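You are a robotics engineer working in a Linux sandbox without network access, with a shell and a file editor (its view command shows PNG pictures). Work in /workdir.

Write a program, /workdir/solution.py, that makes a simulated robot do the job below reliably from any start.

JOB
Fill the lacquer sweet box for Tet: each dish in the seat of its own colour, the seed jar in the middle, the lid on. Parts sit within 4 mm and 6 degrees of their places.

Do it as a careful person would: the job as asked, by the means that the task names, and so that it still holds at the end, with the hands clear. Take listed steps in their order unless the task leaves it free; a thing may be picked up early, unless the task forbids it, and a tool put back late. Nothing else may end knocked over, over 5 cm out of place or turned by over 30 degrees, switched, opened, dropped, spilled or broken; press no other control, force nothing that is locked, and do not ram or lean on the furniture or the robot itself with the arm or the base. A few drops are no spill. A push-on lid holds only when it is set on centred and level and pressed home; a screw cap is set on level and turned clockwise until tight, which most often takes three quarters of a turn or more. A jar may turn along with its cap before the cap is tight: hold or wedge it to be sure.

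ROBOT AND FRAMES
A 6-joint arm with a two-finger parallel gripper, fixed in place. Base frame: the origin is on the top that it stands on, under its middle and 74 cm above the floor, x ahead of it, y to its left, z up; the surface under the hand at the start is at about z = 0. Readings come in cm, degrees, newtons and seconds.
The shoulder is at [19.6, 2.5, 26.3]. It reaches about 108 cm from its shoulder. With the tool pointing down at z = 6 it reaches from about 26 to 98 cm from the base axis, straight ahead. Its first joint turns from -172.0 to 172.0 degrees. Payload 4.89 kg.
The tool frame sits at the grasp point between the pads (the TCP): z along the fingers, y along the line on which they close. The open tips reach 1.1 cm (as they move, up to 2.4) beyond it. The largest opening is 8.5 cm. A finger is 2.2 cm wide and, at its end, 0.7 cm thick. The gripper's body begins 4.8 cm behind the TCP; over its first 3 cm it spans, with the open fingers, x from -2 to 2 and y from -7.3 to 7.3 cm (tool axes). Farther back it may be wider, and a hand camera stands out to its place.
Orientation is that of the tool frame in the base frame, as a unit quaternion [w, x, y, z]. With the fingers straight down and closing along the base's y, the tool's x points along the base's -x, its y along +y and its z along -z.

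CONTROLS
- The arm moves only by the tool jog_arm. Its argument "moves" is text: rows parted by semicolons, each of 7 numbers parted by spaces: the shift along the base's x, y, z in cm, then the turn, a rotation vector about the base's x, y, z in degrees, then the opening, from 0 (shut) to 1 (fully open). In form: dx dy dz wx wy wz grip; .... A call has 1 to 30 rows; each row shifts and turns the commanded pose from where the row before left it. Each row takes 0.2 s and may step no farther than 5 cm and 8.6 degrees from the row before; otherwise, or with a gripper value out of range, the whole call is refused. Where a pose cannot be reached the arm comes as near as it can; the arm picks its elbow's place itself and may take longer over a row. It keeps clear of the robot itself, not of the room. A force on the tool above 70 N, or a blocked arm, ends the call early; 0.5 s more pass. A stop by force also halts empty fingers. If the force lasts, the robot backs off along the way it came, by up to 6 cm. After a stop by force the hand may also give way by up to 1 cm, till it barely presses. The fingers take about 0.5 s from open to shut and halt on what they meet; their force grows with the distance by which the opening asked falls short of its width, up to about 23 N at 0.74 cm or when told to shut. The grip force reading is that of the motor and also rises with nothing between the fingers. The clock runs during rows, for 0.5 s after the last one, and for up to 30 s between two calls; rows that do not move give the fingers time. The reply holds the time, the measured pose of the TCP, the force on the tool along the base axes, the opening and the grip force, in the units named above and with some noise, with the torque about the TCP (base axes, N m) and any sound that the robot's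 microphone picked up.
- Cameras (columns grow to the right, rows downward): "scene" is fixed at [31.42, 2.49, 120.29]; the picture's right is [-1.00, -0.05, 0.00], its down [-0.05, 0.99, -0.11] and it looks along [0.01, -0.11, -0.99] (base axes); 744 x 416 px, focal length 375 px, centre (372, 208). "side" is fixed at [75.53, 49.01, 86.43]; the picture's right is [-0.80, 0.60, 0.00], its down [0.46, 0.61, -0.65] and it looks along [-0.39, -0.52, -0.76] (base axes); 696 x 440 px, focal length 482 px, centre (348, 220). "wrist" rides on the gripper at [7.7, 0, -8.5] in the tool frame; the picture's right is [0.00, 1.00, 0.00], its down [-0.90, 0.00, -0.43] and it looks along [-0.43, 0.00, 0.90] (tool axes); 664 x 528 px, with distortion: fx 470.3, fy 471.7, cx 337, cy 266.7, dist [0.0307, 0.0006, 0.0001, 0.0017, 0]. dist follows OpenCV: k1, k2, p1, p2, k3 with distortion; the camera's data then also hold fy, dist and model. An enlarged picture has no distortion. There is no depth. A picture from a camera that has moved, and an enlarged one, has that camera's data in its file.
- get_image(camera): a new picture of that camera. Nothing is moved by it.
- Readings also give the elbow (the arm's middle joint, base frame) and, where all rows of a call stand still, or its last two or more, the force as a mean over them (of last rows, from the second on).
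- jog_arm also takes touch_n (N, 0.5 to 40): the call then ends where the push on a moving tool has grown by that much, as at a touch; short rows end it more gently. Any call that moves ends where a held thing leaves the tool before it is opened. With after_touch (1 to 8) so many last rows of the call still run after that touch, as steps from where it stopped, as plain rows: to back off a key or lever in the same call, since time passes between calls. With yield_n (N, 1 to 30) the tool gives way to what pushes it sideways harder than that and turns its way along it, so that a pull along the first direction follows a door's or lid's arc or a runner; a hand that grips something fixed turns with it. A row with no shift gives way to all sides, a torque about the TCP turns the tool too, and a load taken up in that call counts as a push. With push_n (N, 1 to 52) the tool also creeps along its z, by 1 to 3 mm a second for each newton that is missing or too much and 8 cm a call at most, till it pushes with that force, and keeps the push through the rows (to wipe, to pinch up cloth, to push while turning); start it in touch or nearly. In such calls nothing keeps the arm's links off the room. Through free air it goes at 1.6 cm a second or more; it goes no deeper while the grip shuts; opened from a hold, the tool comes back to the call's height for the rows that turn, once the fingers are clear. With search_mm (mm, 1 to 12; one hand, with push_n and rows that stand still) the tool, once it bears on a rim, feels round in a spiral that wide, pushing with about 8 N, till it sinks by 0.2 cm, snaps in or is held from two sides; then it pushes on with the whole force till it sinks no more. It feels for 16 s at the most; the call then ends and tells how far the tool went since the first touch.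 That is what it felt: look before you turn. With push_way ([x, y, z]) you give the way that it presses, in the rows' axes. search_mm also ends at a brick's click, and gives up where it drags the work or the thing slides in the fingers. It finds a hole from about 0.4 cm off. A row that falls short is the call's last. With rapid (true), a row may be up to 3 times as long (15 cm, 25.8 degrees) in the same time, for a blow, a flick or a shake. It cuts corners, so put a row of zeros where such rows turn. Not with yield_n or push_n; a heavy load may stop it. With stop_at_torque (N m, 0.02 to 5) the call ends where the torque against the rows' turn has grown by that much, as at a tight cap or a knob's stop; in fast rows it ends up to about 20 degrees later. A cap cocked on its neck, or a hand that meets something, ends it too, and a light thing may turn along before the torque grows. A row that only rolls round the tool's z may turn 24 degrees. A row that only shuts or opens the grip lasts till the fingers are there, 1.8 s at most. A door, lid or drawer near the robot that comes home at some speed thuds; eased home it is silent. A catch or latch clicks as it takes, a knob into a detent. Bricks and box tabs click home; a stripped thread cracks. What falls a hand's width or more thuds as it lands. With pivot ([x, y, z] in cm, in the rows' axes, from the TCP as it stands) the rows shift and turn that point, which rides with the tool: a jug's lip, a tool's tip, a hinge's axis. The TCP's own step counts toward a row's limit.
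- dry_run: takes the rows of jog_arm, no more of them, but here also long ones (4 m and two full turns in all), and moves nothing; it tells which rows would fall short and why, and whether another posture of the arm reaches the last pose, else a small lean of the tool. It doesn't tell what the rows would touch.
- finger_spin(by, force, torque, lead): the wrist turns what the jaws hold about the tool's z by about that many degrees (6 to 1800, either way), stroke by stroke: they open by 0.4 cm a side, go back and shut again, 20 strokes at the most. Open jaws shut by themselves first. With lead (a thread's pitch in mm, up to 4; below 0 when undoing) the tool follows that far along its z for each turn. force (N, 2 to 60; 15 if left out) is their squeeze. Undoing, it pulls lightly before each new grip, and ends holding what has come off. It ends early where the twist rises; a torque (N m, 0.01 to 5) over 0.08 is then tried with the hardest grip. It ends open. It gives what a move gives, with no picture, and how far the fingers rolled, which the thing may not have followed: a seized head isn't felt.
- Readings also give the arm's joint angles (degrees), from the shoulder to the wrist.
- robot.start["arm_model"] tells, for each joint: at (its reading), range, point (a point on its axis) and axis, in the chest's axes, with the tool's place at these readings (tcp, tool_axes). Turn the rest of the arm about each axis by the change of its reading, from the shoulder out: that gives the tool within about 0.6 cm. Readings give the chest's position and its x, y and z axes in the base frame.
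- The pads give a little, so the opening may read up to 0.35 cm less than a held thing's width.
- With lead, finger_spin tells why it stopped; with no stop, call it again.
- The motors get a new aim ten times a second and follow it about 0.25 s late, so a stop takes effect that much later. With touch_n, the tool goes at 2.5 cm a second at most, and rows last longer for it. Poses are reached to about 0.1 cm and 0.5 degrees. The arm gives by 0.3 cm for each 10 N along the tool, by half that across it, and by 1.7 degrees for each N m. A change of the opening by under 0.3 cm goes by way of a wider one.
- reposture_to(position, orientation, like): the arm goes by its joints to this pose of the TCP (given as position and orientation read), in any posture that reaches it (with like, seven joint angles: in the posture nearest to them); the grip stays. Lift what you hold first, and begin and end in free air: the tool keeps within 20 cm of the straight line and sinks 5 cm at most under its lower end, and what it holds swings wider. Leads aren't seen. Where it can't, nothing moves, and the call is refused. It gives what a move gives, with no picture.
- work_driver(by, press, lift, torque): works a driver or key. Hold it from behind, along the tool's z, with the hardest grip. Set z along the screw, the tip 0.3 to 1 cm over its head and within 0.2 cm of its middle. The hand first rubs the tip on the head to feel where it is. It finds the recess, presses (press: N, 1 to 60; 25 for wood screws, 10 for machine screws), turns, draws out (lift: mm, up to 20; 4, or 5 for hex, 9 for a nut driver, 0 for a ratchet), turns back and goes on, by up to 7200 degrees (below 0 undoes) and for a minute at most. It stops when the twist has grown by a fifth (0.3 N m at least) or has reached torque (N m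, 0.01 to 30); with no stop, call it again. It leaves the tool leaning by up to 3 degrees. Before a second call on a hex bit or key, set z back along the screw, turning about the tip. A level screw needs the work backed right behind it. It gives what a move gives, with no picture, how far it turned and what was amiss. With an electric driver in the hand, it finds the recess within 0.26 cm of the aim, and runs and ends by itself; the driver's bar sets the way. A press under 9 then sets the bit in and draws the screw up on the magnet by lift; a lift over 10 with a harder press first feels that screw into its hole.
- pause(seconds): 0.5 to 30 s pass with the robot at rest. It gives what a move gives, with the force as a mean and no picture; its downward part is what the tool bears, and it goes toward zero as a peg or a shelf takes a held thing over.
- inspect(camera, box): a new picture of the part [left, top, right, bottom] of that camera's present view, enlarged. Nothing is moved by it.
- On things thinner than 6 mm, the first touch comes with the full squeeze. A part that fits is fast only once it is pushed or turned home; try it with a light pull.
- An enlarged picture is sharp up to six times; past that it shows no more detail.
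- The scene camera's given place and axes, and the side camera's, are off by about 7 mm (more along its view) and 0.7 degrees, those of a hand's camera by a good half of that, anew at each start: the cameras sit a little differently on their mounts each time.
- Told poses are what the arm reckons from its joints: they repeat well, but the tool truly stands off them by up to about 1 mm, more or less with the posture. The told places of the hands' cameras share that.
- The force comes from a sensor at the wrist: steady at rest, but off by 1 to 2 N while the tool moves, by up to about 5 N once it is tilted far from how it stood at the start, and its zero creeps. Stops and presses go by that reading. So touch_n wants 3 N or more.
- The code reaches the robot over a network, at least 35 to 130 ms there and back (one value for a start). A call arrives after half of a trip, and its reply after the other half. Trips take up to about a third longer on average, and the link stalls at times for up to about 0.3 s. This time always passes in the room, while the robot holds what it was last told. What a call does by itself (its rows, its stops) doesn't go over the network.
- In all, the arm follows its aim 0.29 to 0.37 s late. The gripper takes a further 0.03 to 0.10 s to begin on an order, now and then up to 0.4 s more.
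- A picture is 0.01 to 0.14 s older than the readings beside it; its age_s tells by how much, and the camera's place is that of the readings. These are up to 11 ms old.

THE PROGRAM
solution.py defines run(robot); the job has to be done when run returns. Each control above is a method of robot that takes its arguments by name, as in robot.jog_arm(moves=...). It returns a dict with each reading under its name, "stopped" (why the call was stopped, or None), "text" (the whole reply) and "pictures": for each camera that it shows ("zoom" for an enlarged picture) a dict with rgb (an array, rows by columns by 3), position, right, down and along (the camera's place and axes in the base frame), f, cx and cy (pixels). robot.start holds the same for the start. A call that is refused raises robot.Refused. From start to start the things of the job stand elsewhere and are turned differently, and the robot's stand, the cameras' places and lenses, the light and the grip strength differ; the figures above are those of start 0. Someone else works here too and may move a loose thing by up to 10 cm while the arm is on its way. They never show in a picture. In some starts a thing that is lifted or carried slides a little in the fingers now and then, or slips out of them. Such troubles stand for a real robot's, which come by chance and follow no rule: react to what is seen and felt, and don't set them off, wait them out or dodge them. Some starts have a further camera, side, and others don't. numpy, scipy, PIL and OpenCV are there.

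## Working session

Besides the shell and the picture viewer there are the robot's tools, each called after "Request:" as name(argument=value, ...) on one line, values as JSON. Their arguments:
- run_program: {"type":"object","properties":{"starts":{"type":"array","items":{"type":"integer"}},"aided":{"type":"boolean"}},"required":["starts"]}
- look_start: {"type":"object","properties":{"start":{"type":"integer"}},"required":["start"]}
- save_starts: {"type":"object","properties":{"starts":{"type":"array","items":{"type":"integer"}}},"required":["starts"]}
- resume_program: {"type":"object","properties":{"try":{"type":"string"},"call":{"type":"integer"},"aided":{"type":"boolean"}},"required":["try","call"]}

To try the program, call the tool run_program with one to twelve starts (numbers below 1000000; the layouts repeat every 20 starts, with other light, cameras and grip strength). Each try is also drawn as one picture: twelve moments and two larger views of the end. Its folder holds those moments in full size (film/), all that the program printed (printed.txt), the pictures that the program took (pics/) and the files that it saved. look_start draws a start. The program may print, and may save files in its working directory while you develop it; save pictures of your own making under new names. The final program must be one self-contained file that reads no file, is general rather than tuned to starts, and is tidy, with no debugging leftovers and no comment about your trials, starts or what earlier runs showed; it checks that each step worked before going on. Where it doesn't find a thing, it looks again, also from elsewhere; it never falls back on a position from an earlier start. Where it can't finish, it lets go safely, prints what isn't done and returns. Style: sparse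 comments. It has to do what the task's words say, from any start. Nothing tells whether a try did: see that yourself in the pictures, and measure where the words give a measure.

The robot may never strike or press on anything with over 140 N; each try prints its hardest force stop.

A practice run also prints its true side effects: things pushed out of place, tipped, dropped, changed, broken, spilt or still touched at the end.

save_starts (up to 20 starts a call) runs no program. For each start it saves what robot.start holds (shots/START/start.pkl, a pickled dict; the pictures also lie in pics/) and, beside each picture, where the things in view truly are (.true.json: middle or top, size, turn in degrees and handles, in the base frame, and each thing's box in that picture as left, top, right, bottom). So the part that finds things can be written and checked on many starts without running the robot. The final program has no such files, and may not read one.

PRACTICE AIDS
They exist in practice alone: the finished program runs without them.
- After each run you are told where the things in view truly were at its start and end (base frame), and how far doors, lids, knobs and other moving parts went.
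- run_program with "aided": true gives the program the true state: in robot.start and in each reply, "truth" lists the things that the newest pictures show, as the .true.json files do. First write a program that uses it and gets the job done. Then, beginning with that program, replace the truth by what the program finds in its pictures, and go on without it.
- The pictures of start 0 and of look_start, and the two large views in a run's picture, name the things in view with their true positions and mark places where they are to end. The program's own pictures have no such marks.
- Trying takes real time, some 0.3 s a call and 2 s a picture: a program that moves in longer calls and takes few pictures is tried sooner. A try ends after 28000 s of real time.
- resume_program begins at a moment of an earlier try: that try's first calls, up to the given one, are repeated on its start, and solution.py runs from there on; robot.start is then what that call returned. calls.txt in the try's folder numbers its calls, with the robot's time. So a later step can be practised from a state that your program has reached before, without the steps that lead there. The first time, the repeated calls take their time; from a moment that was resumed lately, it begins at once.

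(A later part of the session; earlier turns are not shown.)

View /workdir/pics/m_scene_0.png

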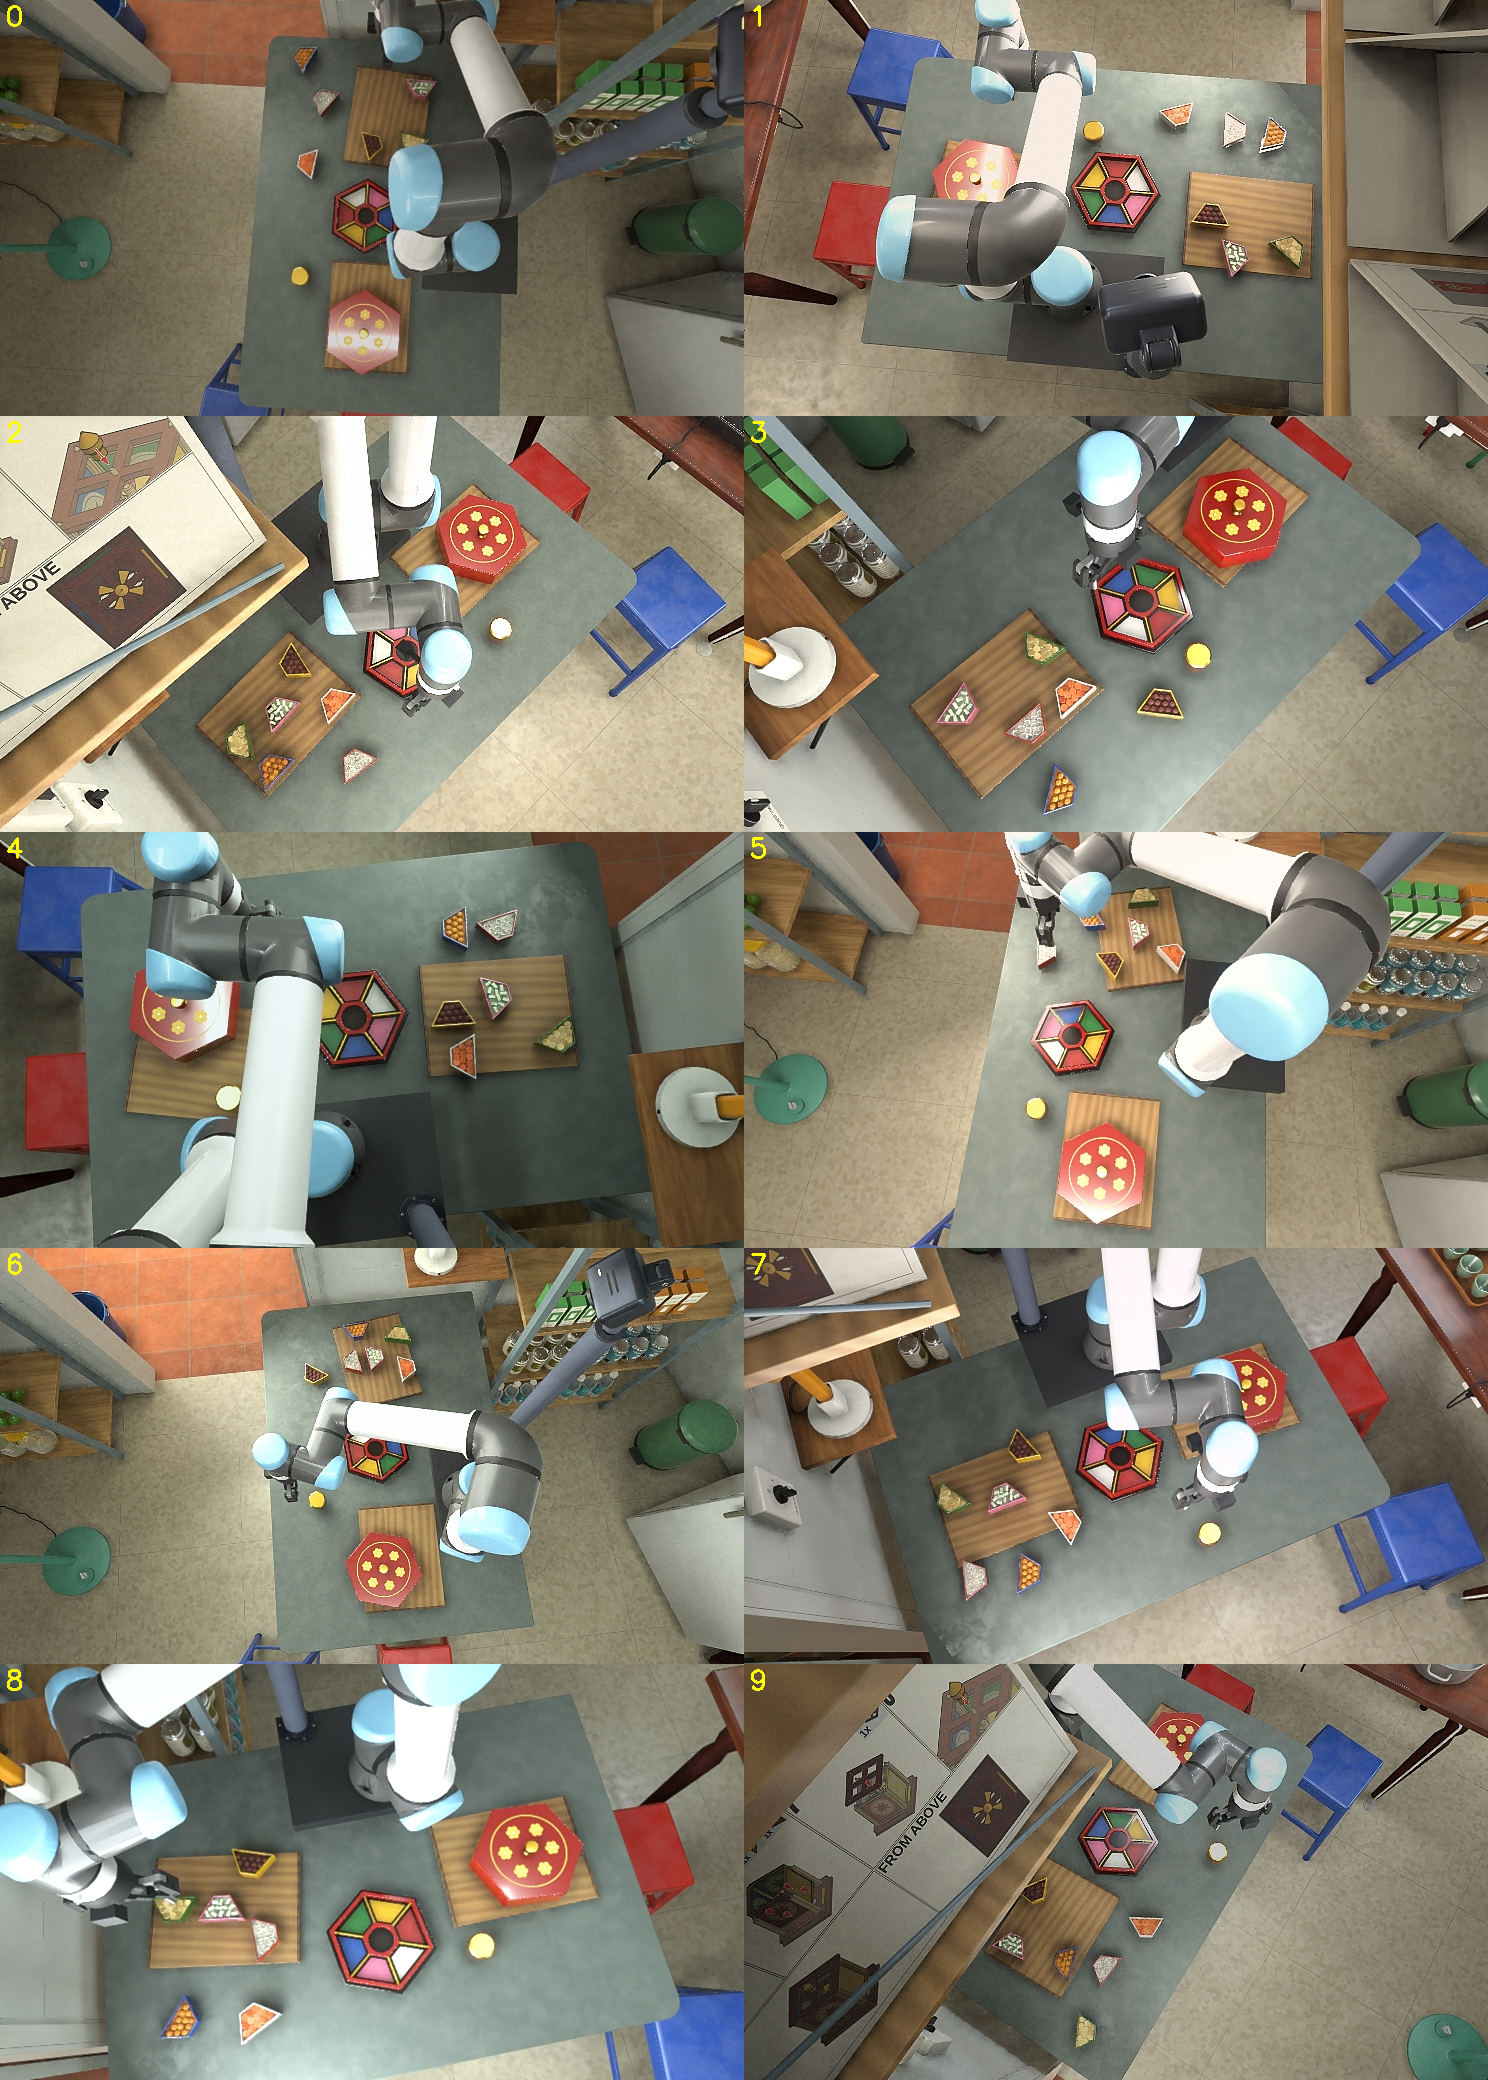

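View /workdir/pics/m_scene_10.png

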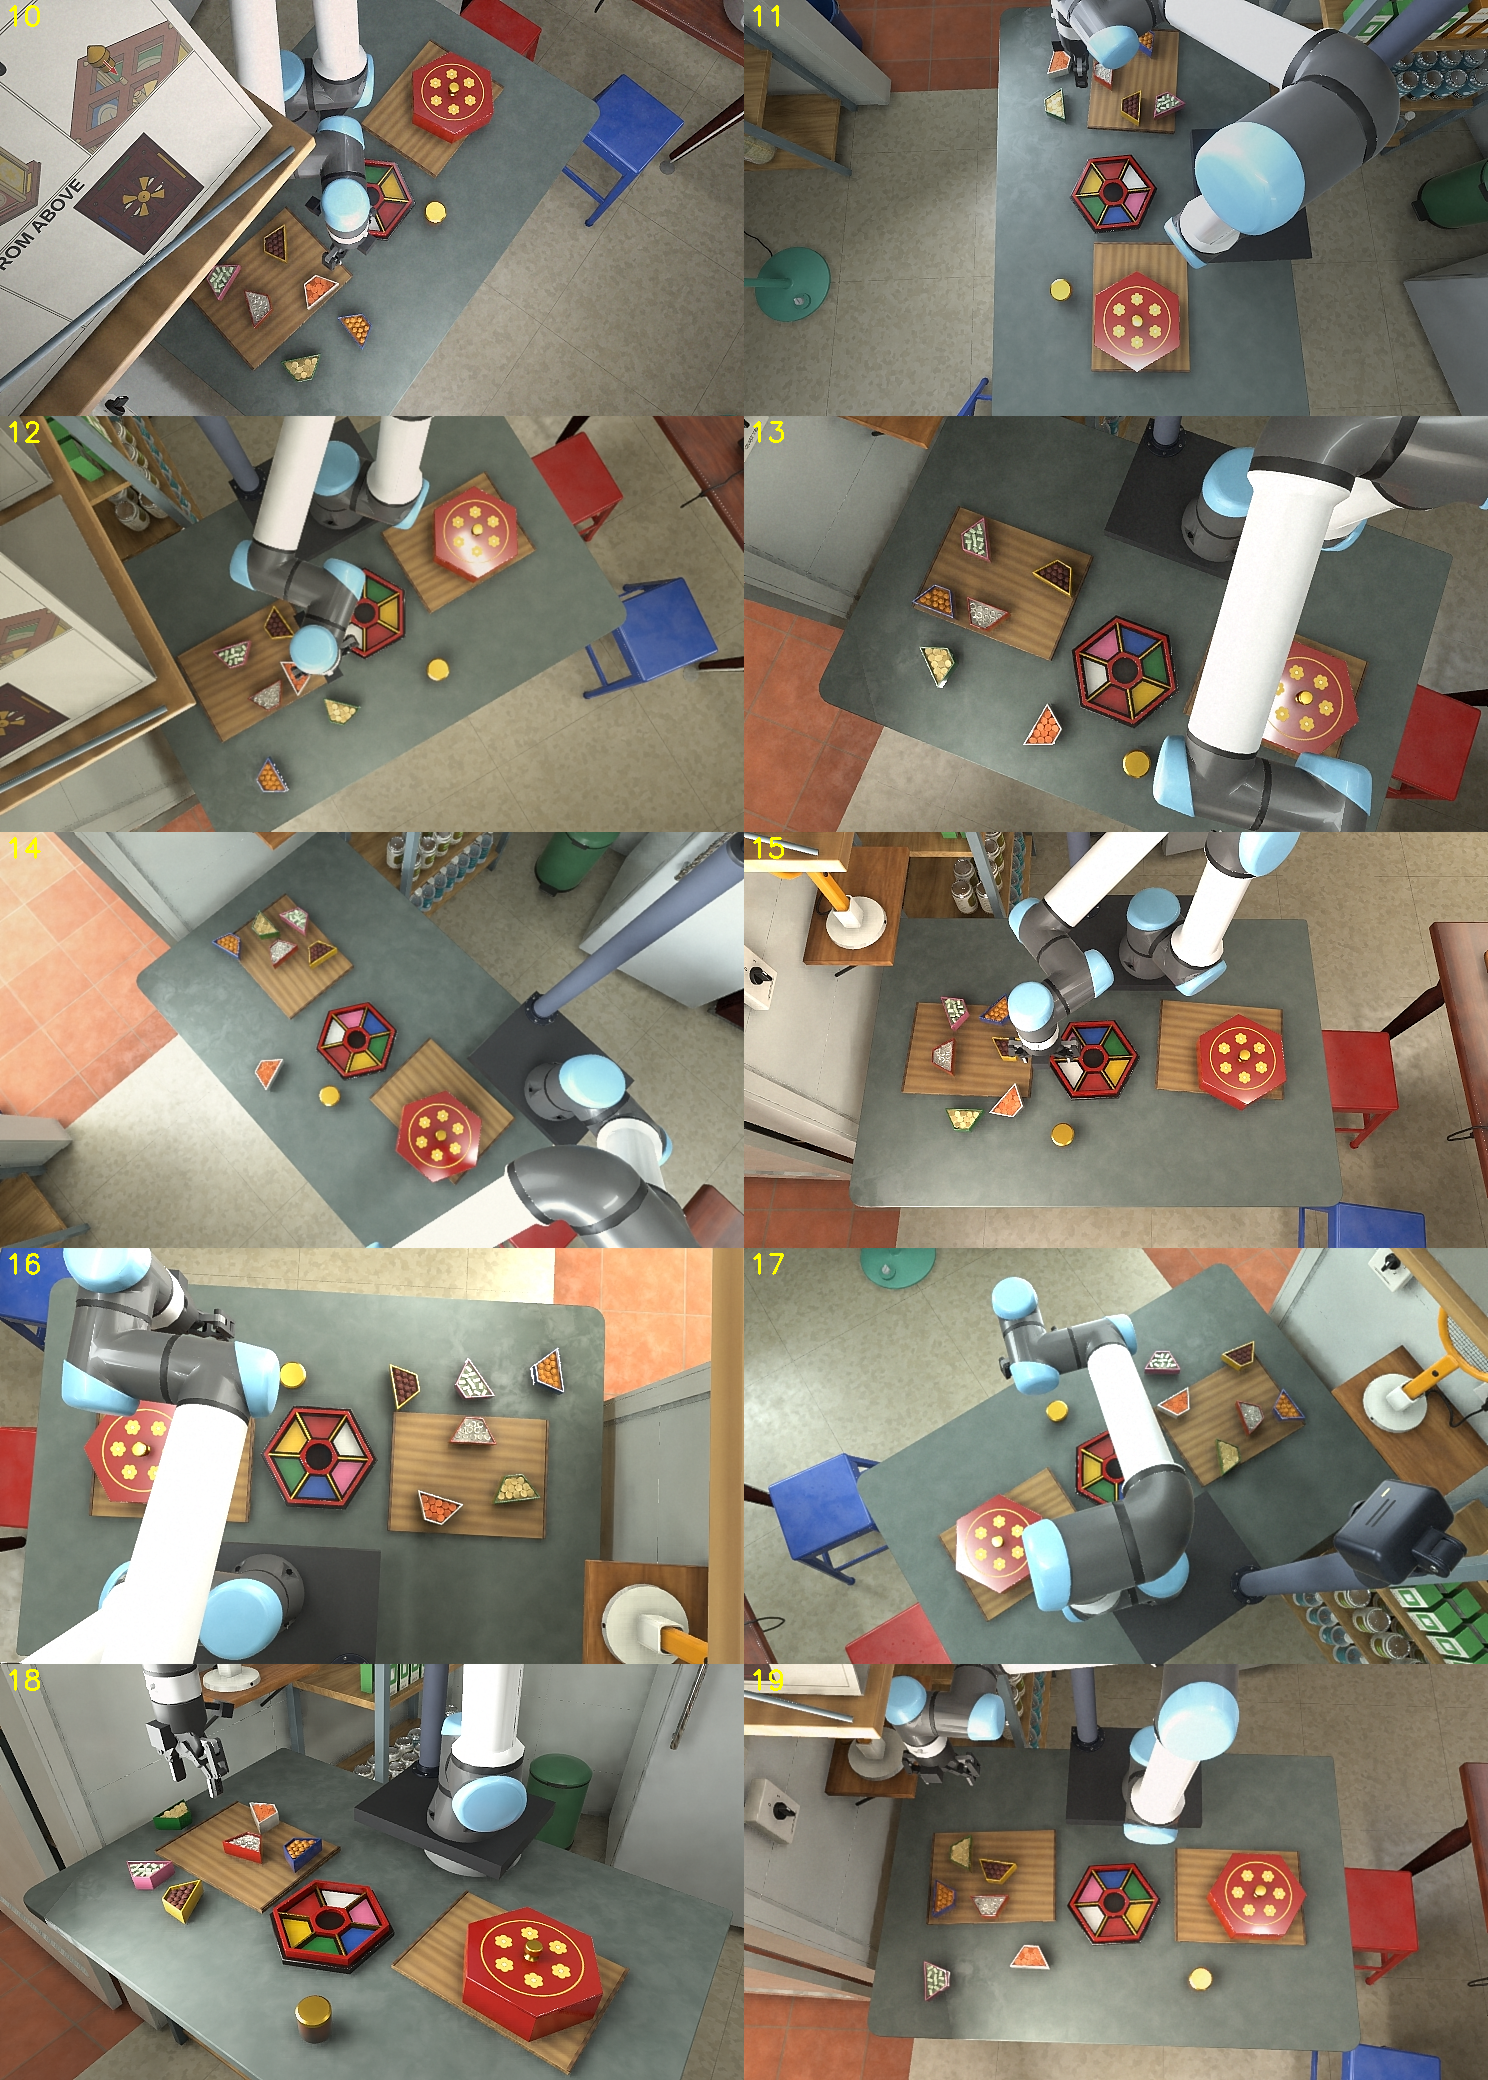

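```bash
cd /workdir; cat > solution.py <<'E'
import numpy as np, pickle
from scipy.spatial.transform import Rotation as Rot
def Rq(q): return Rot.from_quat([q[1],q[2],q[3],q[0]])
def down(yaw): return Rot.from_euler('z',yaw,degrees=True)*Rot.from_quat([0,1,0,0])
def run(robot):
    st=robot.start
    T={t['name']:t for t in st['truth']}
    print(st['truth'])
    cur=[st]
    log=[]
    def go(p,R,g=1):
        p0=np.array(cur[0]['position']);R0=Rq(cur[0]['orientation'])
        d=np.array(p)-p0; w=(R*R0.inv()).as_rotvec(degrees=True)
        n=int(max(np.linalg.norm(d)/4,np.linalg.norm(w)/8))+1
        r=robot.jog_arm(moves=';'.join(['%.3f %.3f %.3f %.3f %.3f %.3f %.2f'%(*(d/n),*(w/n),g)]*n))
        print(r['text'], list(r['pictures']))
        cur[0]=r
    def pic():
        r=robot.get_image(camera='wrist'); print(r['text']); log.append(r)
    b=np.array(T['lacquer sweet box']['centre'])
    go([45,-30,25],down(0))
    go([b[0]+8,b[1],25],down(0)); pic()
    r=robot.inspect(camera='wrist',box=[170,130,500,390]); log.append(r); print(r['text'], r['pictures']['zoom']['rgb'].shape)
    go([b[0]+2,b[1],12],down(0)); pic()
    go([b[0]+8,b[1],14],Rot.from_euler('y',-30,degrees=True)*down(0)); pic()
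    go([b[0]+8,b[1],25],down(0))
    for n in ['white sweet dish','red sweet dish']:
        c=np.array(T[n]['centre'])
        go([c[0]+0,c[1],10],down(0)); pic()
    go([50,0,20],down(0))
    c=np.array(T['seed jar']['centre'])
    go([c[0],c[1],12],down(0)); pic()
    go([c[0],c[1],22],down(0))
    c=np.array(T['lacquer lid']['centre'])
    go([c[0]+4,c[1],22],down(0)); pic()
    go([c[0]+0,c[1],16],Rot.from_euler('y',-30,degrees=True)*down(0)); pic()
    r=robot.inspect(camera='side',box=[290,175,410,270]); log.append(r)
    r=robot.inspect(camera='side',box=[390,250,540,390]); log.append(r)
    pickle.dump(log,open('log.pkl','wb'))
E
```

```text
(no output)
```

Request:
run_program(starts=[0], aided=true)

```text
start 0: the program ran to its end; ended at 24 s after 23 calls; force stops 0; side effects: none; picture: runs/002_start0/film.png
truly, at the start (base frame, cm): lacquer sweet box middle [33.0, -8.0, 1.6], turned 90.0 degrees; blue sweet dish middle [56.5, -59.2, 1.8], turned -116.0 degrees; red sweet dish middle [48.7, -44.9, 1.8], turned -127.0 degrees; white sweet dish middle [52.7, -23.8, 1.8], turned -98.0 degrees; green sweet dish middle [19.8, -32.0, 2.6], turned -14.0 degrees; pink sweet dish middle [17.5, -50.0, 2.6], turned -2.0 degrees; yellow sweet dish middle [32.0, -30.8, 2.6], turned 108.0 degrees; seed jar middle [51.8, 11.6, 2.8], turned 96.0 degrees; lacquer lid middle [31.6, 26.6, 5.4], turned 89.0 degrees; racket charging dock middle [7.0, -64.0, 30.1], turned -180.0 degrees; bamboo board middle [27.5, -40.8, 0.6], turned 85.0 degrees
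truly, at the end (base frame, cm): lacquer sweet box middle [33.0, -8.0, 1.6], turned 90.0 degrees; blue sweet dish middle [56.5, -59.2, 1.8], turned -116.0 degrees; red sweet dish middle [48.7, -44.9, 1.8], turned -127.0 degrees; white sweet dish middle [52.7, -23.8, 1.8], turned -98.0 degrees; green sweet dish middle [19.8, -32.0, 2.6], turned -14.0 degrees; pink sweet dish middle [17.5, -50.0, 2.6], turned -2.0 degrees; yellow sweet dish middle [32.0, -30.8, 2.6], turned 108.0 degrees; seed jar middle [51.8, 11.6, 2.8], turned 96.0 degrees; lacquer lid middle [31.6, 26.6, 5.4], turned 89.0 degrees; bamboo board middle [30.4, 23.1, 0.6], turned 89.0 degrees
tation: [0.001, -0.003, 1.0, 0.001]
force: [0.0, -0.4, 0.0]
torque: [0.04, 0.0, 0.0]
opening: 8.53
gripper_force: 0.1
joint angles: [-59.0, 32.7, 0.0, 102.6, 135.2, 89.8, -59.4]
elbow: [18.39, -19.3, 62.11]
joints allow a turn about the tool's z of: [230.0, -110.0]
chest position: [0.03, 0.01, 26.3]
chest axes: [[1.0, -0.0001, 0.0], [0.0001, 1.0, 0.0], [0.0, 0.0, 1.0]] []
taken
time: 16.5
position: [50.1, 0.08, 20.02]
orientation: [-0.002, 0.002, 1.0, -0.003]
force: [0.4, -0.7, -0.6]
torque: [0.12, 0.05, -0.01]
opening: 8.53
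gripper_force: 0.0
joint angles: [-17.3, 2.0, 0.0, 126.7, 128.6, 90.5, -17.1]
elbow: [7.59, 0.22, 68.81]
joints allow a turn about the tool's z of: [190.0, -150.0]
chest position: [0.03, 0.01, 26.3]
chest axes: [[1.0, 0.0001, 0.0], [-0.0001, 1.0, 0.0], [0.0, 0.0, 1.0]] []
time: 18.1
position: [51.74, 11.59, 12.04]
orientation: [-0.001, -0.003, 1.0, 0.001]
force: [-0.4, -0.4, 0.2]
torque: [0.08, -0.06, 0.02]
opening: 8.53
gripper_force: 0.0
joint angles: [-2.3, 15.4, 0.0, 126.9, 142.2, 89.9, -2.6]
elbow: [17.3, 0.21, 67.31]
joints allow a turn about the tool's z of: [170.0, -170.0]
chest position: [0.03, 0.01, 26.3]
chest axes: [[1.0, 0.0001, 0.0], [-0.0001, 1.0, 0.0], [0.0, 0.0, 1.0]] []
taken
time: 19.6
position: [51.79, 11.55, 22.0]
orientation: [0.003, 0.003, 1.0, 0.002]
force: [-0.3, -0.3, -0.5]
torque: [0.05, -0.03, -0.01]
opening: 8.53
gripper_force: 0.0
joint angles: [-2.4, 4.1, 0.0, 121.0, 125.4, 89.7, -2.2]
elbow: [9.11, 0.6, 68.71]
joints allow a turn about the tool's z of: [170.0, -170.0]
chest position: [0.03, 0.01, 26.3]
chest axes: [[1.0, 0.0, 0.0], [0.0, 1.0, 0.0], [0.0, 0.0, 1.0]] []
time: 21.6
position: [35.55, 26.61, 21.97]
orientation: [-0.001, -0.002, 1.0, -0.004]
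force: [0.2, -0.3, -0.2]
torque: [0.06, 0.02, -0.01]
opening: 8.53
gripper_force: 0.0
joint angles: [22.6, -6.2, 0.0, 130.9, 124.4, 90.5, 22.4]
elbow: [1.5, -1.1, 68.61]
joints allow a turn about the tool's z of: [150.0, -190.0]
chest position: [0.03, 0.01, 26.3]
chest axes: [[1.0, 0.0001, 0.0], [-0.0001, 1.0, 0.0], [0.0, 0.0, 1.0]] []
taken
time: 23.3
position: [31.59, 26.58, 16.02]
orientation: [0.258, -0.001, 0.966, 0.001]
force: [-0.5, -0.5, 0.2]
torque: [0.07, -0.06, 0.05]
opening: 8.53
gripper_force: 0.1
joint angles: [36.2, 2.6, 0.0, 154.0, 181.6, 106.9, 32.3]
elbow: [7.11, 1.7, 68.8]
joints allow a turn about the tool's z of: [140.0, -200.0]
chest position: [0.03, 0.01, 26.3]
chest axes: [[1.0, 0.0, 0.0], [0.0, 1.0, 0.0], [0.0, 0.0, 1.0]] []
taken
```

```bash
cd /workdir; ls -R runs/002_start0; cat runs/002_start0/calls.txt | cut -c1-200; head -c 5000 runs/002_start0/printed.txt
```

```text
runs/002_start0:
calls.txt
film
film.png
log.pkl
pics
printed.txt
solution.py

runs/002_start0/film:
00_0s.png
01_0s.png
02_6s.png
03_6s.png
04_11s.png
05_11s.png
06_17s.png
07_17s.png
08_22s.png
09_22s.png
10_24s.png
11_24s.png

runs/002_start0/pics:
000_scene.json
000_scene.png
000_side.json
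000_side.png
000_wrist.json
000_wrist.png
003_wrist.json
003_wrist.png
004_zoom.json
004_zoom.png
007_wrist.json
007_wrist.png
009_wrist.json
009_wrist.png
013_wrist.json
013_wrist.png
015_wrist.json
015_wrist.png
019_wrist.json
019_wrist.png
023_wrist.json
023_wrist.png
025_wrist.json
025_wrist.png
026_zoom.json
026_zoom.png
027_zoom.json
027_zoom.png
1 2.1 s jog_arm
2 4.1 s jog_arm
3 4.2 s get_image
4 4.4 s inspect
5 6.0 s jog_arm
6 6.1 s get_image
7 7.5 s jog_arm
8 7.6 s get_image
9 8.9 s jog_arm
10 11.1 s jog_arm
11 11.2 s get_image
12 13.2 s jog_arm
13 13.3 s get_image
14 16.5 s jog_arm
15 18.1 s jog_arm
16 18.2 s get_image
17 19.6 s jog_arm
18 21.6 s jog_arm
19 21.7 s get_image
20 23.3 s jog_arm
21 23.4 s get_image
22 23.5 s inspect
23 23.6 s inspect
[{'name': 'lacquer sweet box', 'centre': [33.0, -8.0, 1.6], 'size': [24.5, 21.2, 3.2], 'yaw': 90.0, 'tilt': 0, 'foot_top_z': [0.0, 3.2]}, {'name': 'blue sweet dish', 'centre': [56.5, -59.2, 1.8], 'size': [9.7, 5.3, 3.6], 'yaw': -116.0, 'tilt': 0, 'foot_top_z': [0.0, 3.6]}, {'name': 'red sweet dish', 'centre': [48.7, -44.9, 1.8], 'size': [9.7, 5.3, 3.6], 'yaw': -127.0, 'tilt': 0, 'foot_top_z': [0.0, 3.6]}, {'name': 'white sweet dish', 'centre': [52.7, -23.8, 1.8], 'size': [9.7, 5.3, 3.6], 'yaw': -98.0, 'tilt': 0, 'foot_top_z': [0.0, 3.6]}, {'name': 'green sweet dish', 'centre': [19.8, -32.0, 2.6], 'size': [9.7, 5.3, 3.6], 'yaw': -14.0, 'tilt': 0, 'foot_top_z': [0.8, 4.4]}, {'name': 'pink sweet dish', 'centre': [17.5, -50.0, 2.6], 'size': [9.7, 5.3, 3.6], 'yaw': -2.0, 'tilt': 0, 'foot_top_z': [0.8, 4.4]}, {'name': 'yellow sweet dish', 'centre': [32.0, -30.8, 2.6], 'size': [9.7, 5.3, 3.6], 'yaw': 108.0, 'tilt': 0, 'foot_top_z': [0.8, 4.4]}, {'name': 'seed jar', 'centre': [51.8, 11.6, 2.8], 'size': [5.5, 5.5, 5.6], 'yaw':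 96.0, 'tilt': 0, 'foot_top_z': [0.0, 5.6]}, {'name': 'lacquer lid', 'centre': [31.6, 26.6, 5.4], 'size': [24.0, 20.8, 9.1], 'yaw': 89.0, 'tilt': 0, 'foot_top_z': [0.8, 9.9]}, {'name': 'racket charging dock', 'centre': [7.0, -64.0, 30.1], 'size': [13.6, 13.6, 8.1], 'yaw': -180.0, 'tilt': 0, 'foot_top_z': [26.0, 34.1]}, {'name': 'bamboo board', 'centre': [27.5, -40.8, 0.6], 'size': [33.0, 25.0, 1.2], 'yaw': 85.0, 'tilt': 0, 'foot_top_z': [0.0, 1.2]}]
time: 2.1
position: [45.06, -30.0, 25.05]
orientation: [-0.001, 0.0, 1.0, -0.002]
force: [-0.2, -0.4, -0.1]
torque: [0.04, -0.04, -0.01]
opening: 8.53
gripper_force: 0.0
joint angles: [-53.2, 4.5, 0.0, 115.2, 119.8, 90.2, -53.2]
elbow: [8.59, -2.28, 68.7]
joints allow a turn about the tool's z of: [220.0, -120.0]
chest position: [0.03, 0.01, 26.3]
chest axes: [[1.0, 0.0001, 0.0], [-0.0001, 1.0, 0.0], [0.0, 0.0, 1.0]] []
time: 4.1
position: [40.86, -7.94, 24.96]
orientation: [0.0, 0.0, 1.0, 0.0]
force: [0.0, -0.9, -0.5]
torque: [0.14, 0.02, 0.02]
opening: 8.53
gripper_force: 0.0
joint angles: [-34.8, -16.0, 0.0, 133.3, 117.4, 90.0, -34.8]
elbow: [-3.2, 7.3, 67.18]
joints allow a turn about the tool's z of: [210.0, -140.0]
chest position: [0.03, 0.01, 26.3]
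chest axes: [[1.0, 0.0001, 0.0], [-0.0001, 1.0, 0.0], [0.0, 0.0, 1.0]] []
taken
2.02 times; it has an f, cx and cy of its own (524, 664, 3)
time: 6.0
position: [35.01, -8.05, 12.01]
orientation: [0.001, 0.0, 1.0, 0.002]
force: [-0.1, -0.3, -0.2]
torque: [0.06, 0.01, 0.01]
opening: 8.53
gripper_force: 0.1
joint angles: [-42.1, -7.3, 0.0, 152.5, 145.1, 89.8, -42.1]
elbow: [2.5, 4.19, 68.51]
joints allow a turn about the tool's z of: [210.0, -130.0]
chest position: [0.03, 0.01, 26.3]
chest axes: [[1.0, 0.0, 0.0], [0.0, 1.0, 0.0], [0.0, 0.0, 1.0]] []
taken
time: 7.5
position: [38.9, -7.95, 13.3]
orientation: [0.166, 0.0, 0.986, 0.002]
force: [0.1, -1.0, 0.0]
torque: [0.12, -0.02, 0.04]
opening: 8.53
gripper_force: 0.1
joint angles: [-48.5, -8.0, 0.0, 159.4, 164.2, 75.7, -46.9]
elbow: [2.61, 4.92, 68.4]
out of reach, approached as far as the arm can: row 3 (row 3: the arm would meet the robot's body; short by 0.7 cm and 3.0 degrees)
joints allow a turn about the tool's z of: [220.0, -120.0]
chest position: [0.03, 0.01, 26.3]
chest axes: [[1.0, 0.0, 0.0], [0.0, 1.0, 0.0], [0.0, 0.0, 1.0]] []
taken
time: 8.9
position: [40.97, -8.06, 25.01]
orientation: [0.002, 0.001, 1.0, -0.001]
force: [0.1, -0.5, -0.5]
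torque: [0.08, 0.04, -0.01]
opening: 8.53
gripper_force: 0.1
joint angles: [-34.9, -15.9, 0.0, 133.2, 117.6, 89.9, -34.8]
elbow: [-3.11, 7.19, 67.18]
joints allow a turn about the tool's z of: [210.0, -140.0]
chest position: [0.03, 0.01, 26.3]
chest axes: [[1.0, 0.0001, 0.0], [-0.0001, 1.0, 0.0], [0.0, 0.0, 1.0]] []
time: 11.1
position: [52.74, -23.81, 9.96]
orientation: [0.0, 0.001, 1.0, 0.001]
force: [-0.3, -0.3, 0.1]
torque: [0.03, -0.04, 0.0]
opening: 8.53
gripper_force: 0.1
joint angles: [-41.8, 23.4, 0.0, 119.1, 142.4, 89.9, -41.7]
elbow: [19.12, -10.8, 65.31]
joints allow a turn about the tool's z of: [210.0, -130.0]
chest position: [0.03, 0.01, 26.3]
chest axes: [[1.0, 0.0, 0.0], [0.0, 1.0, 0.0], [0.0, 0.0, 1.0]] []
taken
time: 13.2
position: [48.74, -44.92, 10.03]
orientation: [0.001, -0.003, 1.0, 0.001]
force: [0.0, -0.4, 0.0]
torque: [0.04, 0.0, 0.0]
opening: 8.53
gripper_force: 0.1
joint angles: [-59.0, 32.7, 0.0, 102.6, 135.2, 89.8, -59.4]
elbow: [18.39, -19.3, 62.11]
joints allow a turn about the tool's z of: [230.0, -110.0]
chest position: [0.03, 0.01, 26.3]
chest axes: [[1.0, -0.0001, 0.0], [0.0001, 1.0, 0.0], [0.0, 0.0, 1.0]] []
taken
time: 16.5
position: [50.1, 0.08, 20.02]
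orientation: [-0.002, 0.002, 1.0, -0.003]
force: [0.4, -0.7, -0.6]
torque: [0.12, 0.05, -0.01]
opening: 8.53
gripper_force: 0.0
joint angles: [-17.3, 2.0, 0.0, 126.7, 128.6, 90.5, -17.1]
elbow: [7.59, 0.22, 68.81]
joints allow a turn about the tool's z of: [190.0, -150.0]
chest position: [0.03, 0.01, 26.3]
chest axes:
```

View /workdir/runs/002_start0/film.png

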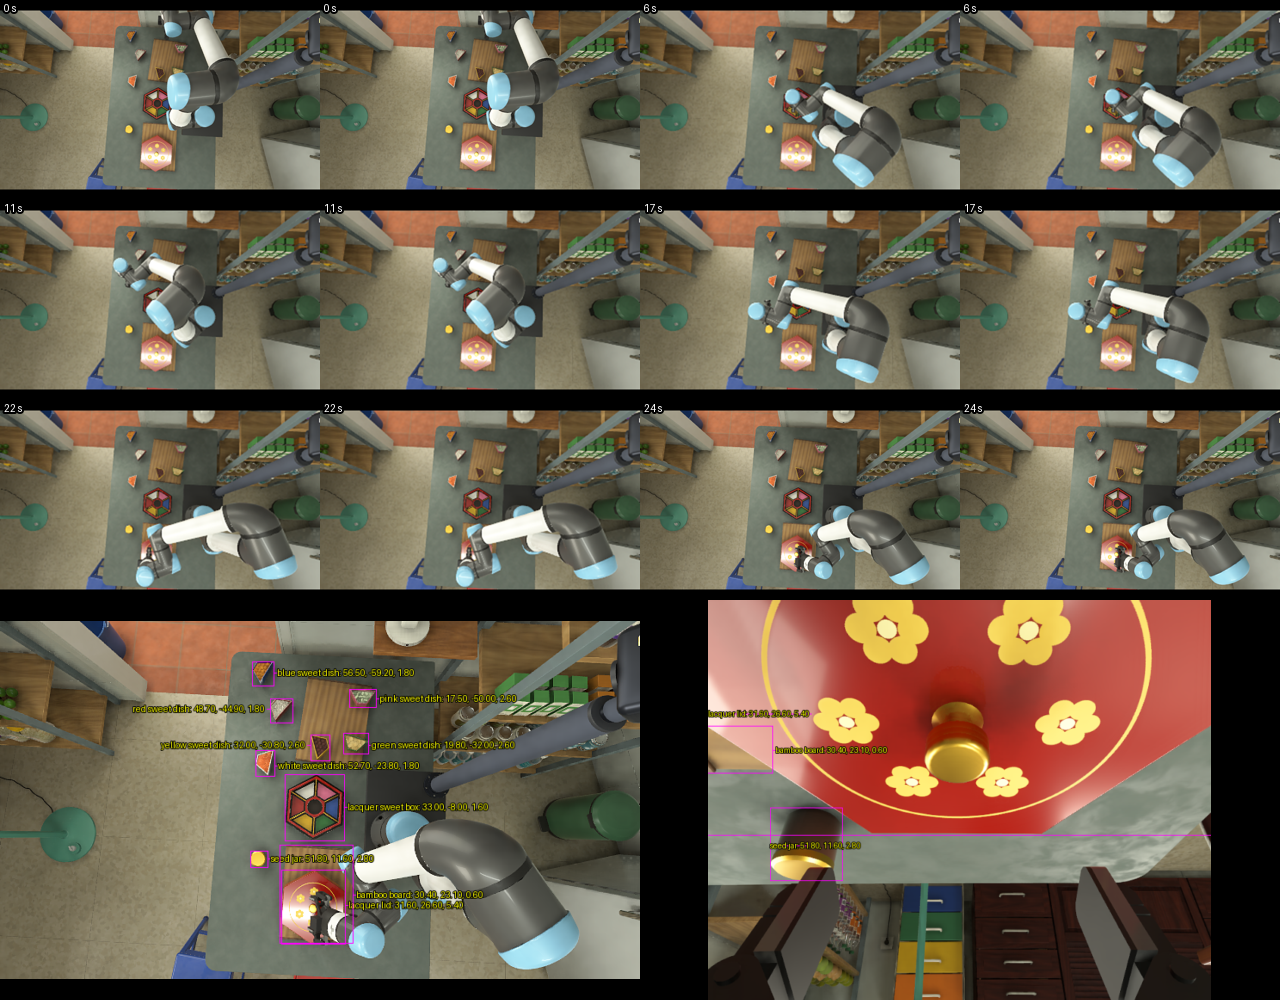

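```bash
cd /workdir; cat > tile.py <<'E'
import sys, cv2, numpy as np
out=sys.argv[1]; cols=int(sys.argv[2]); sc=float(sys.argv[3]); ims=[]
for f in sys.argv[4:]:
    im=cv2.imread(f); c=np.zeros((528,664,3),np.uint8); k=min(664/im.shape[1],528/im.shape[0])
    im=cv2.resize(im,None,fx=k,fy=k,interpolation=cv2.INTER_AREA); c[:im.shape[0],:im.shape[1]]=im[:528,:664]
    c=cv2.resize(c,None,fx=sc,fy=sc,interpolation=cv2.INTER_AREA)
    cv2.putText(c,f.split('/')[-1][:-4],(5,15),0,0.5,(0,255,255),1); ims.append(c)
while len(ims)%cols: ims.append(ims[0]*0)
cv2.imwrite(out,np.vstack([np.hstack(ims[i:i+cols]) for i in range(0,len(ims),cols)]))
E
P=runs/002_start0/pics; python3 tile.py pics/t.png 2 1 $P/003_wrist.png $P/004_zoom.png $P/007_wrist.png $P/009_wrist.png $P/026_zoom.png $P/027_zoom.png;  python3 tile.py pics/t2.png 2 1 $P/013_wrist.png $P/015_wrist.png $P/019_wrist.png $P/023_wrist.png; cat $P/004_zoom.json
```

```text
{"position": [33.28, -8.06, 33.37], "right": [-0.0004, 1.0, 0.0016], "down": [0.9029, -0.0003, 0.4297], "along": [0.4297, 0.0017, -0.9029], "f": 949.9, "cx": 336.5, "cy": 275.1, "age_s": 0.039}
```

View /workdir/pics/t.png

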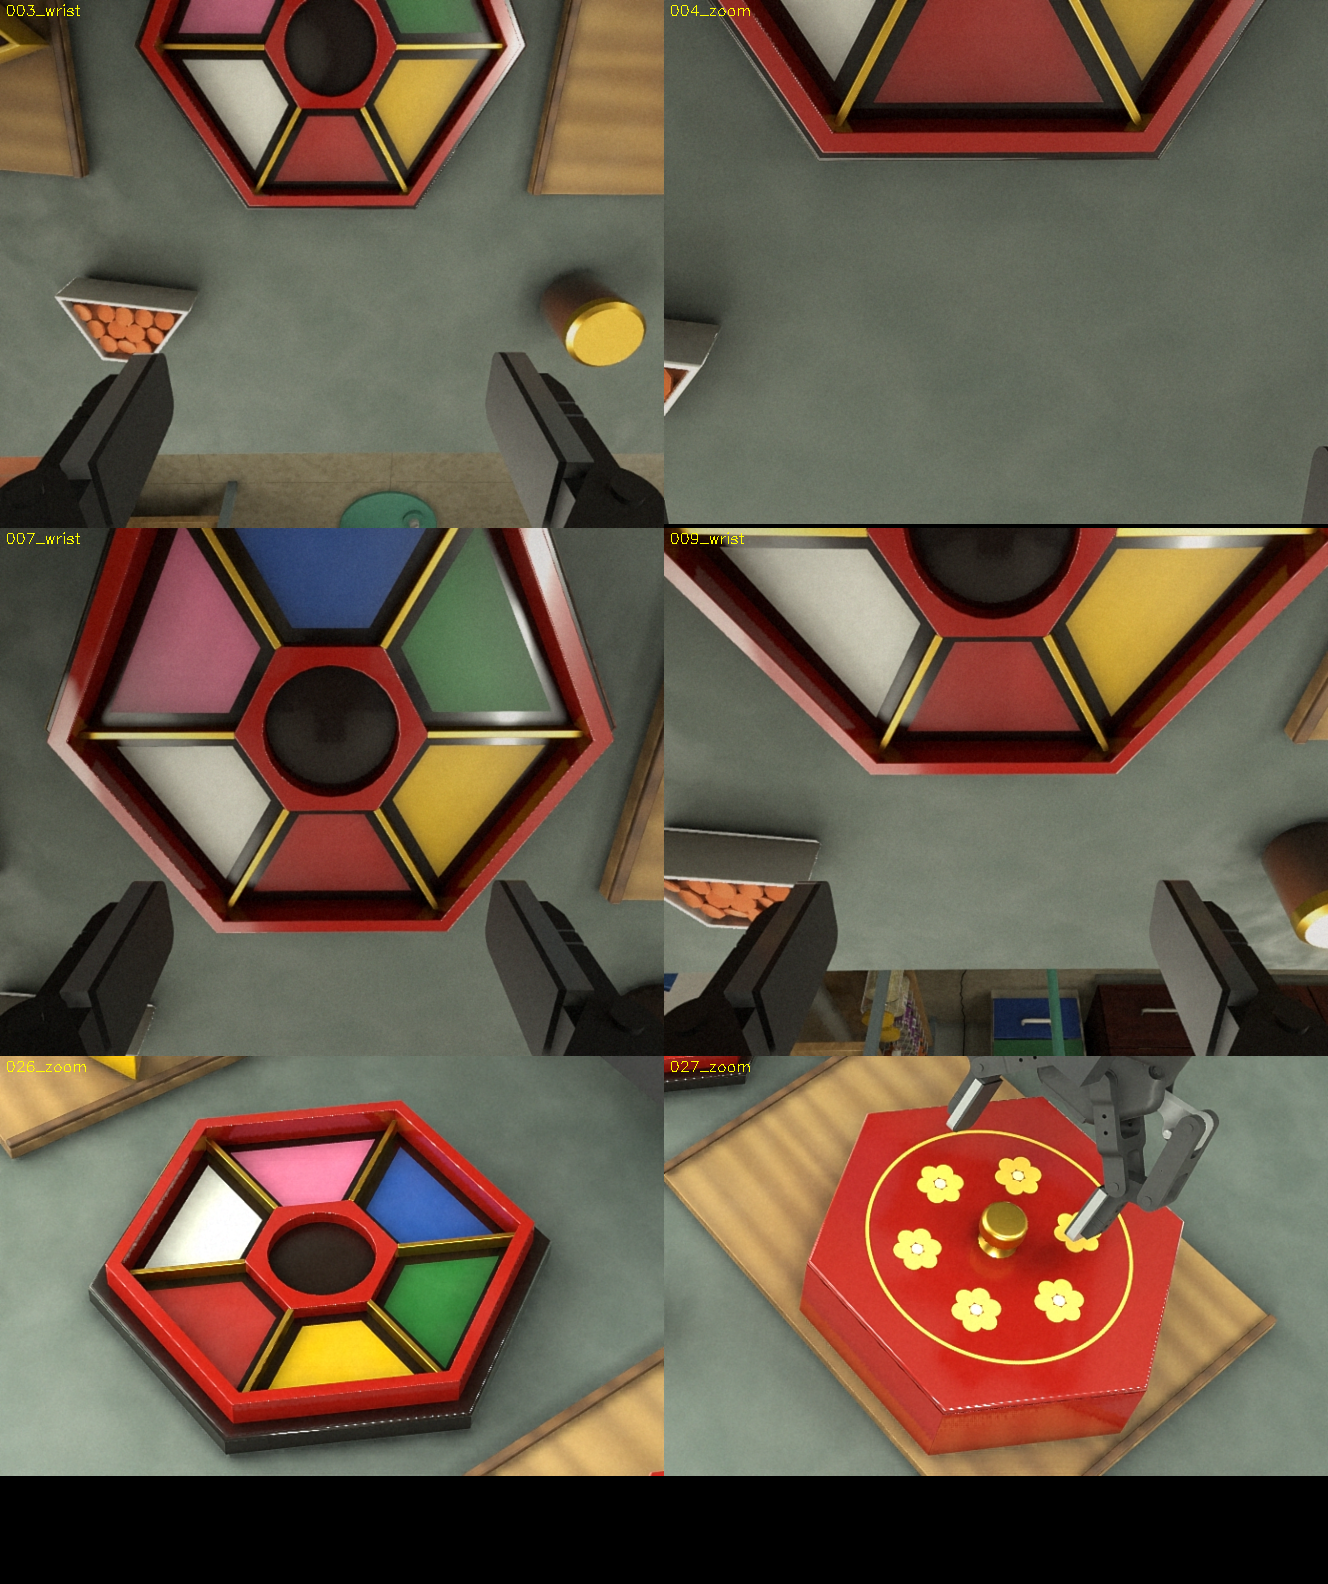

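View /workdir/pics/t2.png

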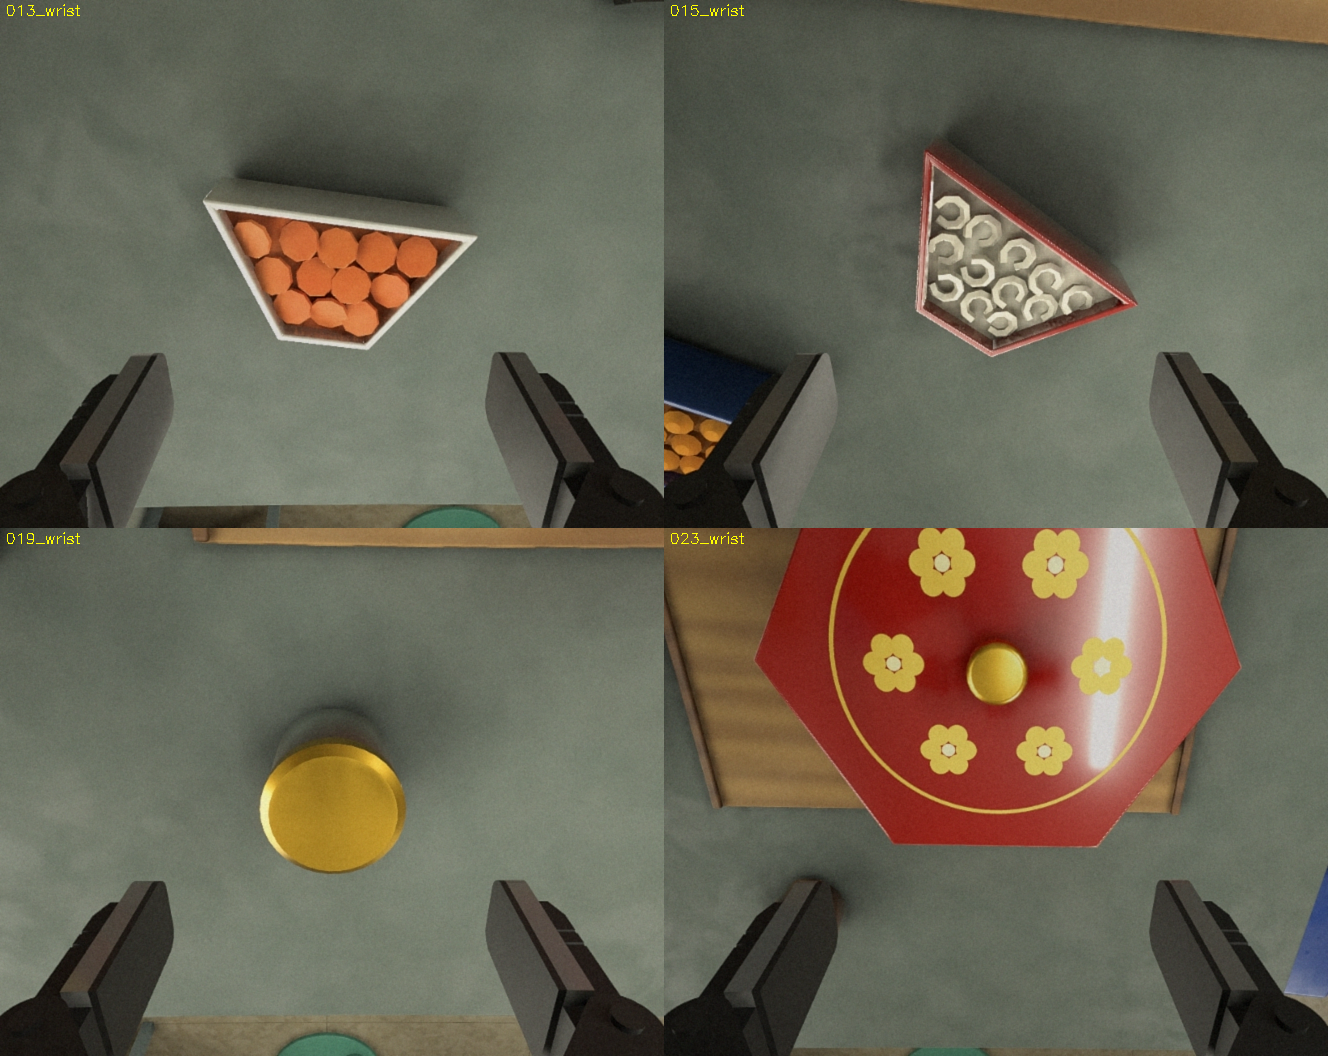

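```bash
cd /workdir; cat > solution.py <<'E'
import numpy as np, pickle
from scipy.spatial.transform import Rotation as Rot
def Rq(q): return Rot.from_quat([q[1],q[2],q[3],q[0]])
def down(yaw): return Rot.from_euler('z',yaw,degrees=True)*Rot.from_quat([0,1,0,0])
def run(robot):
    st=robot.start
    T={t['name']:t for t in st['truth']}
    cur=[st]
    log=[]
    def go(p,R,g=1,**kw):
        p0=np.array(cur[0]['position']);R0=Rq(cur[0]['orientation'])
        d=np.array(p)-p0; w=(R*R0.inv()).as_rotvec(degrees=True)
        n=int(max(np.linalg.norm(d)/4,np.linalg.norm(w)/8))+1
        r=robot.jog_arm(moves=';'.join(['%.3f %.3f %.3f %.3f %.3f %.3f %.2f'%(*(d/n),*(w/n),g)]*n+([] if kw else ['0 0 0 0 0 0 %.2f'%g]*2)),**kw)
        print(r['time'],r['position'],r['orientation'],r['force'],r['opening'],r['stopped'])
        cur[0]=r
        return r
    def pic(tag):
        r=robot.get_image(camera='wrist'); r['tag']=tag; log.append(r)
    b=np.array(T['lacquer sweet box']['centre'])
    go([45,-30,25],down(0))
    for yaw in (0,90,0,-90,-170):
        if yaw==-170: 
            pass
        u=down(yaw).apply([1,0,0])
        for h,o in ((22,3),(12,0)):
            go([b[0]+o*u[0],b[1]+o*u[1],h],down(yaw)); pic('box')
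    go([45,-15,20],down(-90))
    n='white sweet dish'
    c=np.array(T[n]['centre'])
    for yaw in (-90,0,90):
        go([c[0],c[1],10],down(yaw)); pic('dish')
    go([50,0,20],down(0))
    c=np.array(T['seed jar']['centre'])
    for yaw in (0,90):
        u=down(yaw).apply([1,0,0])
        go([c[0],c[1],12],down(yaw)); pic('jar')
        go([c[0]+8*u[0],c[1]+8*u[1],12],down(yaw)); pic('jar')
    go([c[0],c[1],22],down(90))
    c=np.array(T['lacquer lid']['centre'])
    for yaw in (90,0,-90):
        u=down(yaw).apply([1,0,0])
        go([c[0]+2*u[0],c[1]+2*u[1],25],down(yaw)); pic('lid')
        go([c[0]+6*u[0],c[1]+6*u[1],14],down(yaw)); pic('lid')
        go([c[0]+2*u[0],c[1]+2*u[1],25],down(yaw))
    go([55,-5,20],down(0))
    for g in (1,.8,.65,.4,0):
        go([55,-5,4],down(0),g); pic('tips')
        r=go([55,-5,0],down(0),g,touch_n=3); print(r['text'])
        r=robot.pause(seconds=0.5); print(r['position'],r['force']); cur[0]=r
        go([55,-5,4],down(0),g)
    for m in ('20 0 0 0 0 0 1','50 0 0 0 0 0 1','46 0 0 0 0 0 1', '0 0 0 0 0 200 1', '0 0 0 0 0 100 1;0 0 0 0 0 100 1','-35 0 0 0 0 0 1'):
        r=robot.dry_run(moves=m); print(m,{k:v for k,v in r.items()})
    print({k:v for k,v in cur[0].items() if k not in('text','truth')})
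    pickle.dump(log,open('log.pkl','wb'))
E
```

```text
(no output)
```

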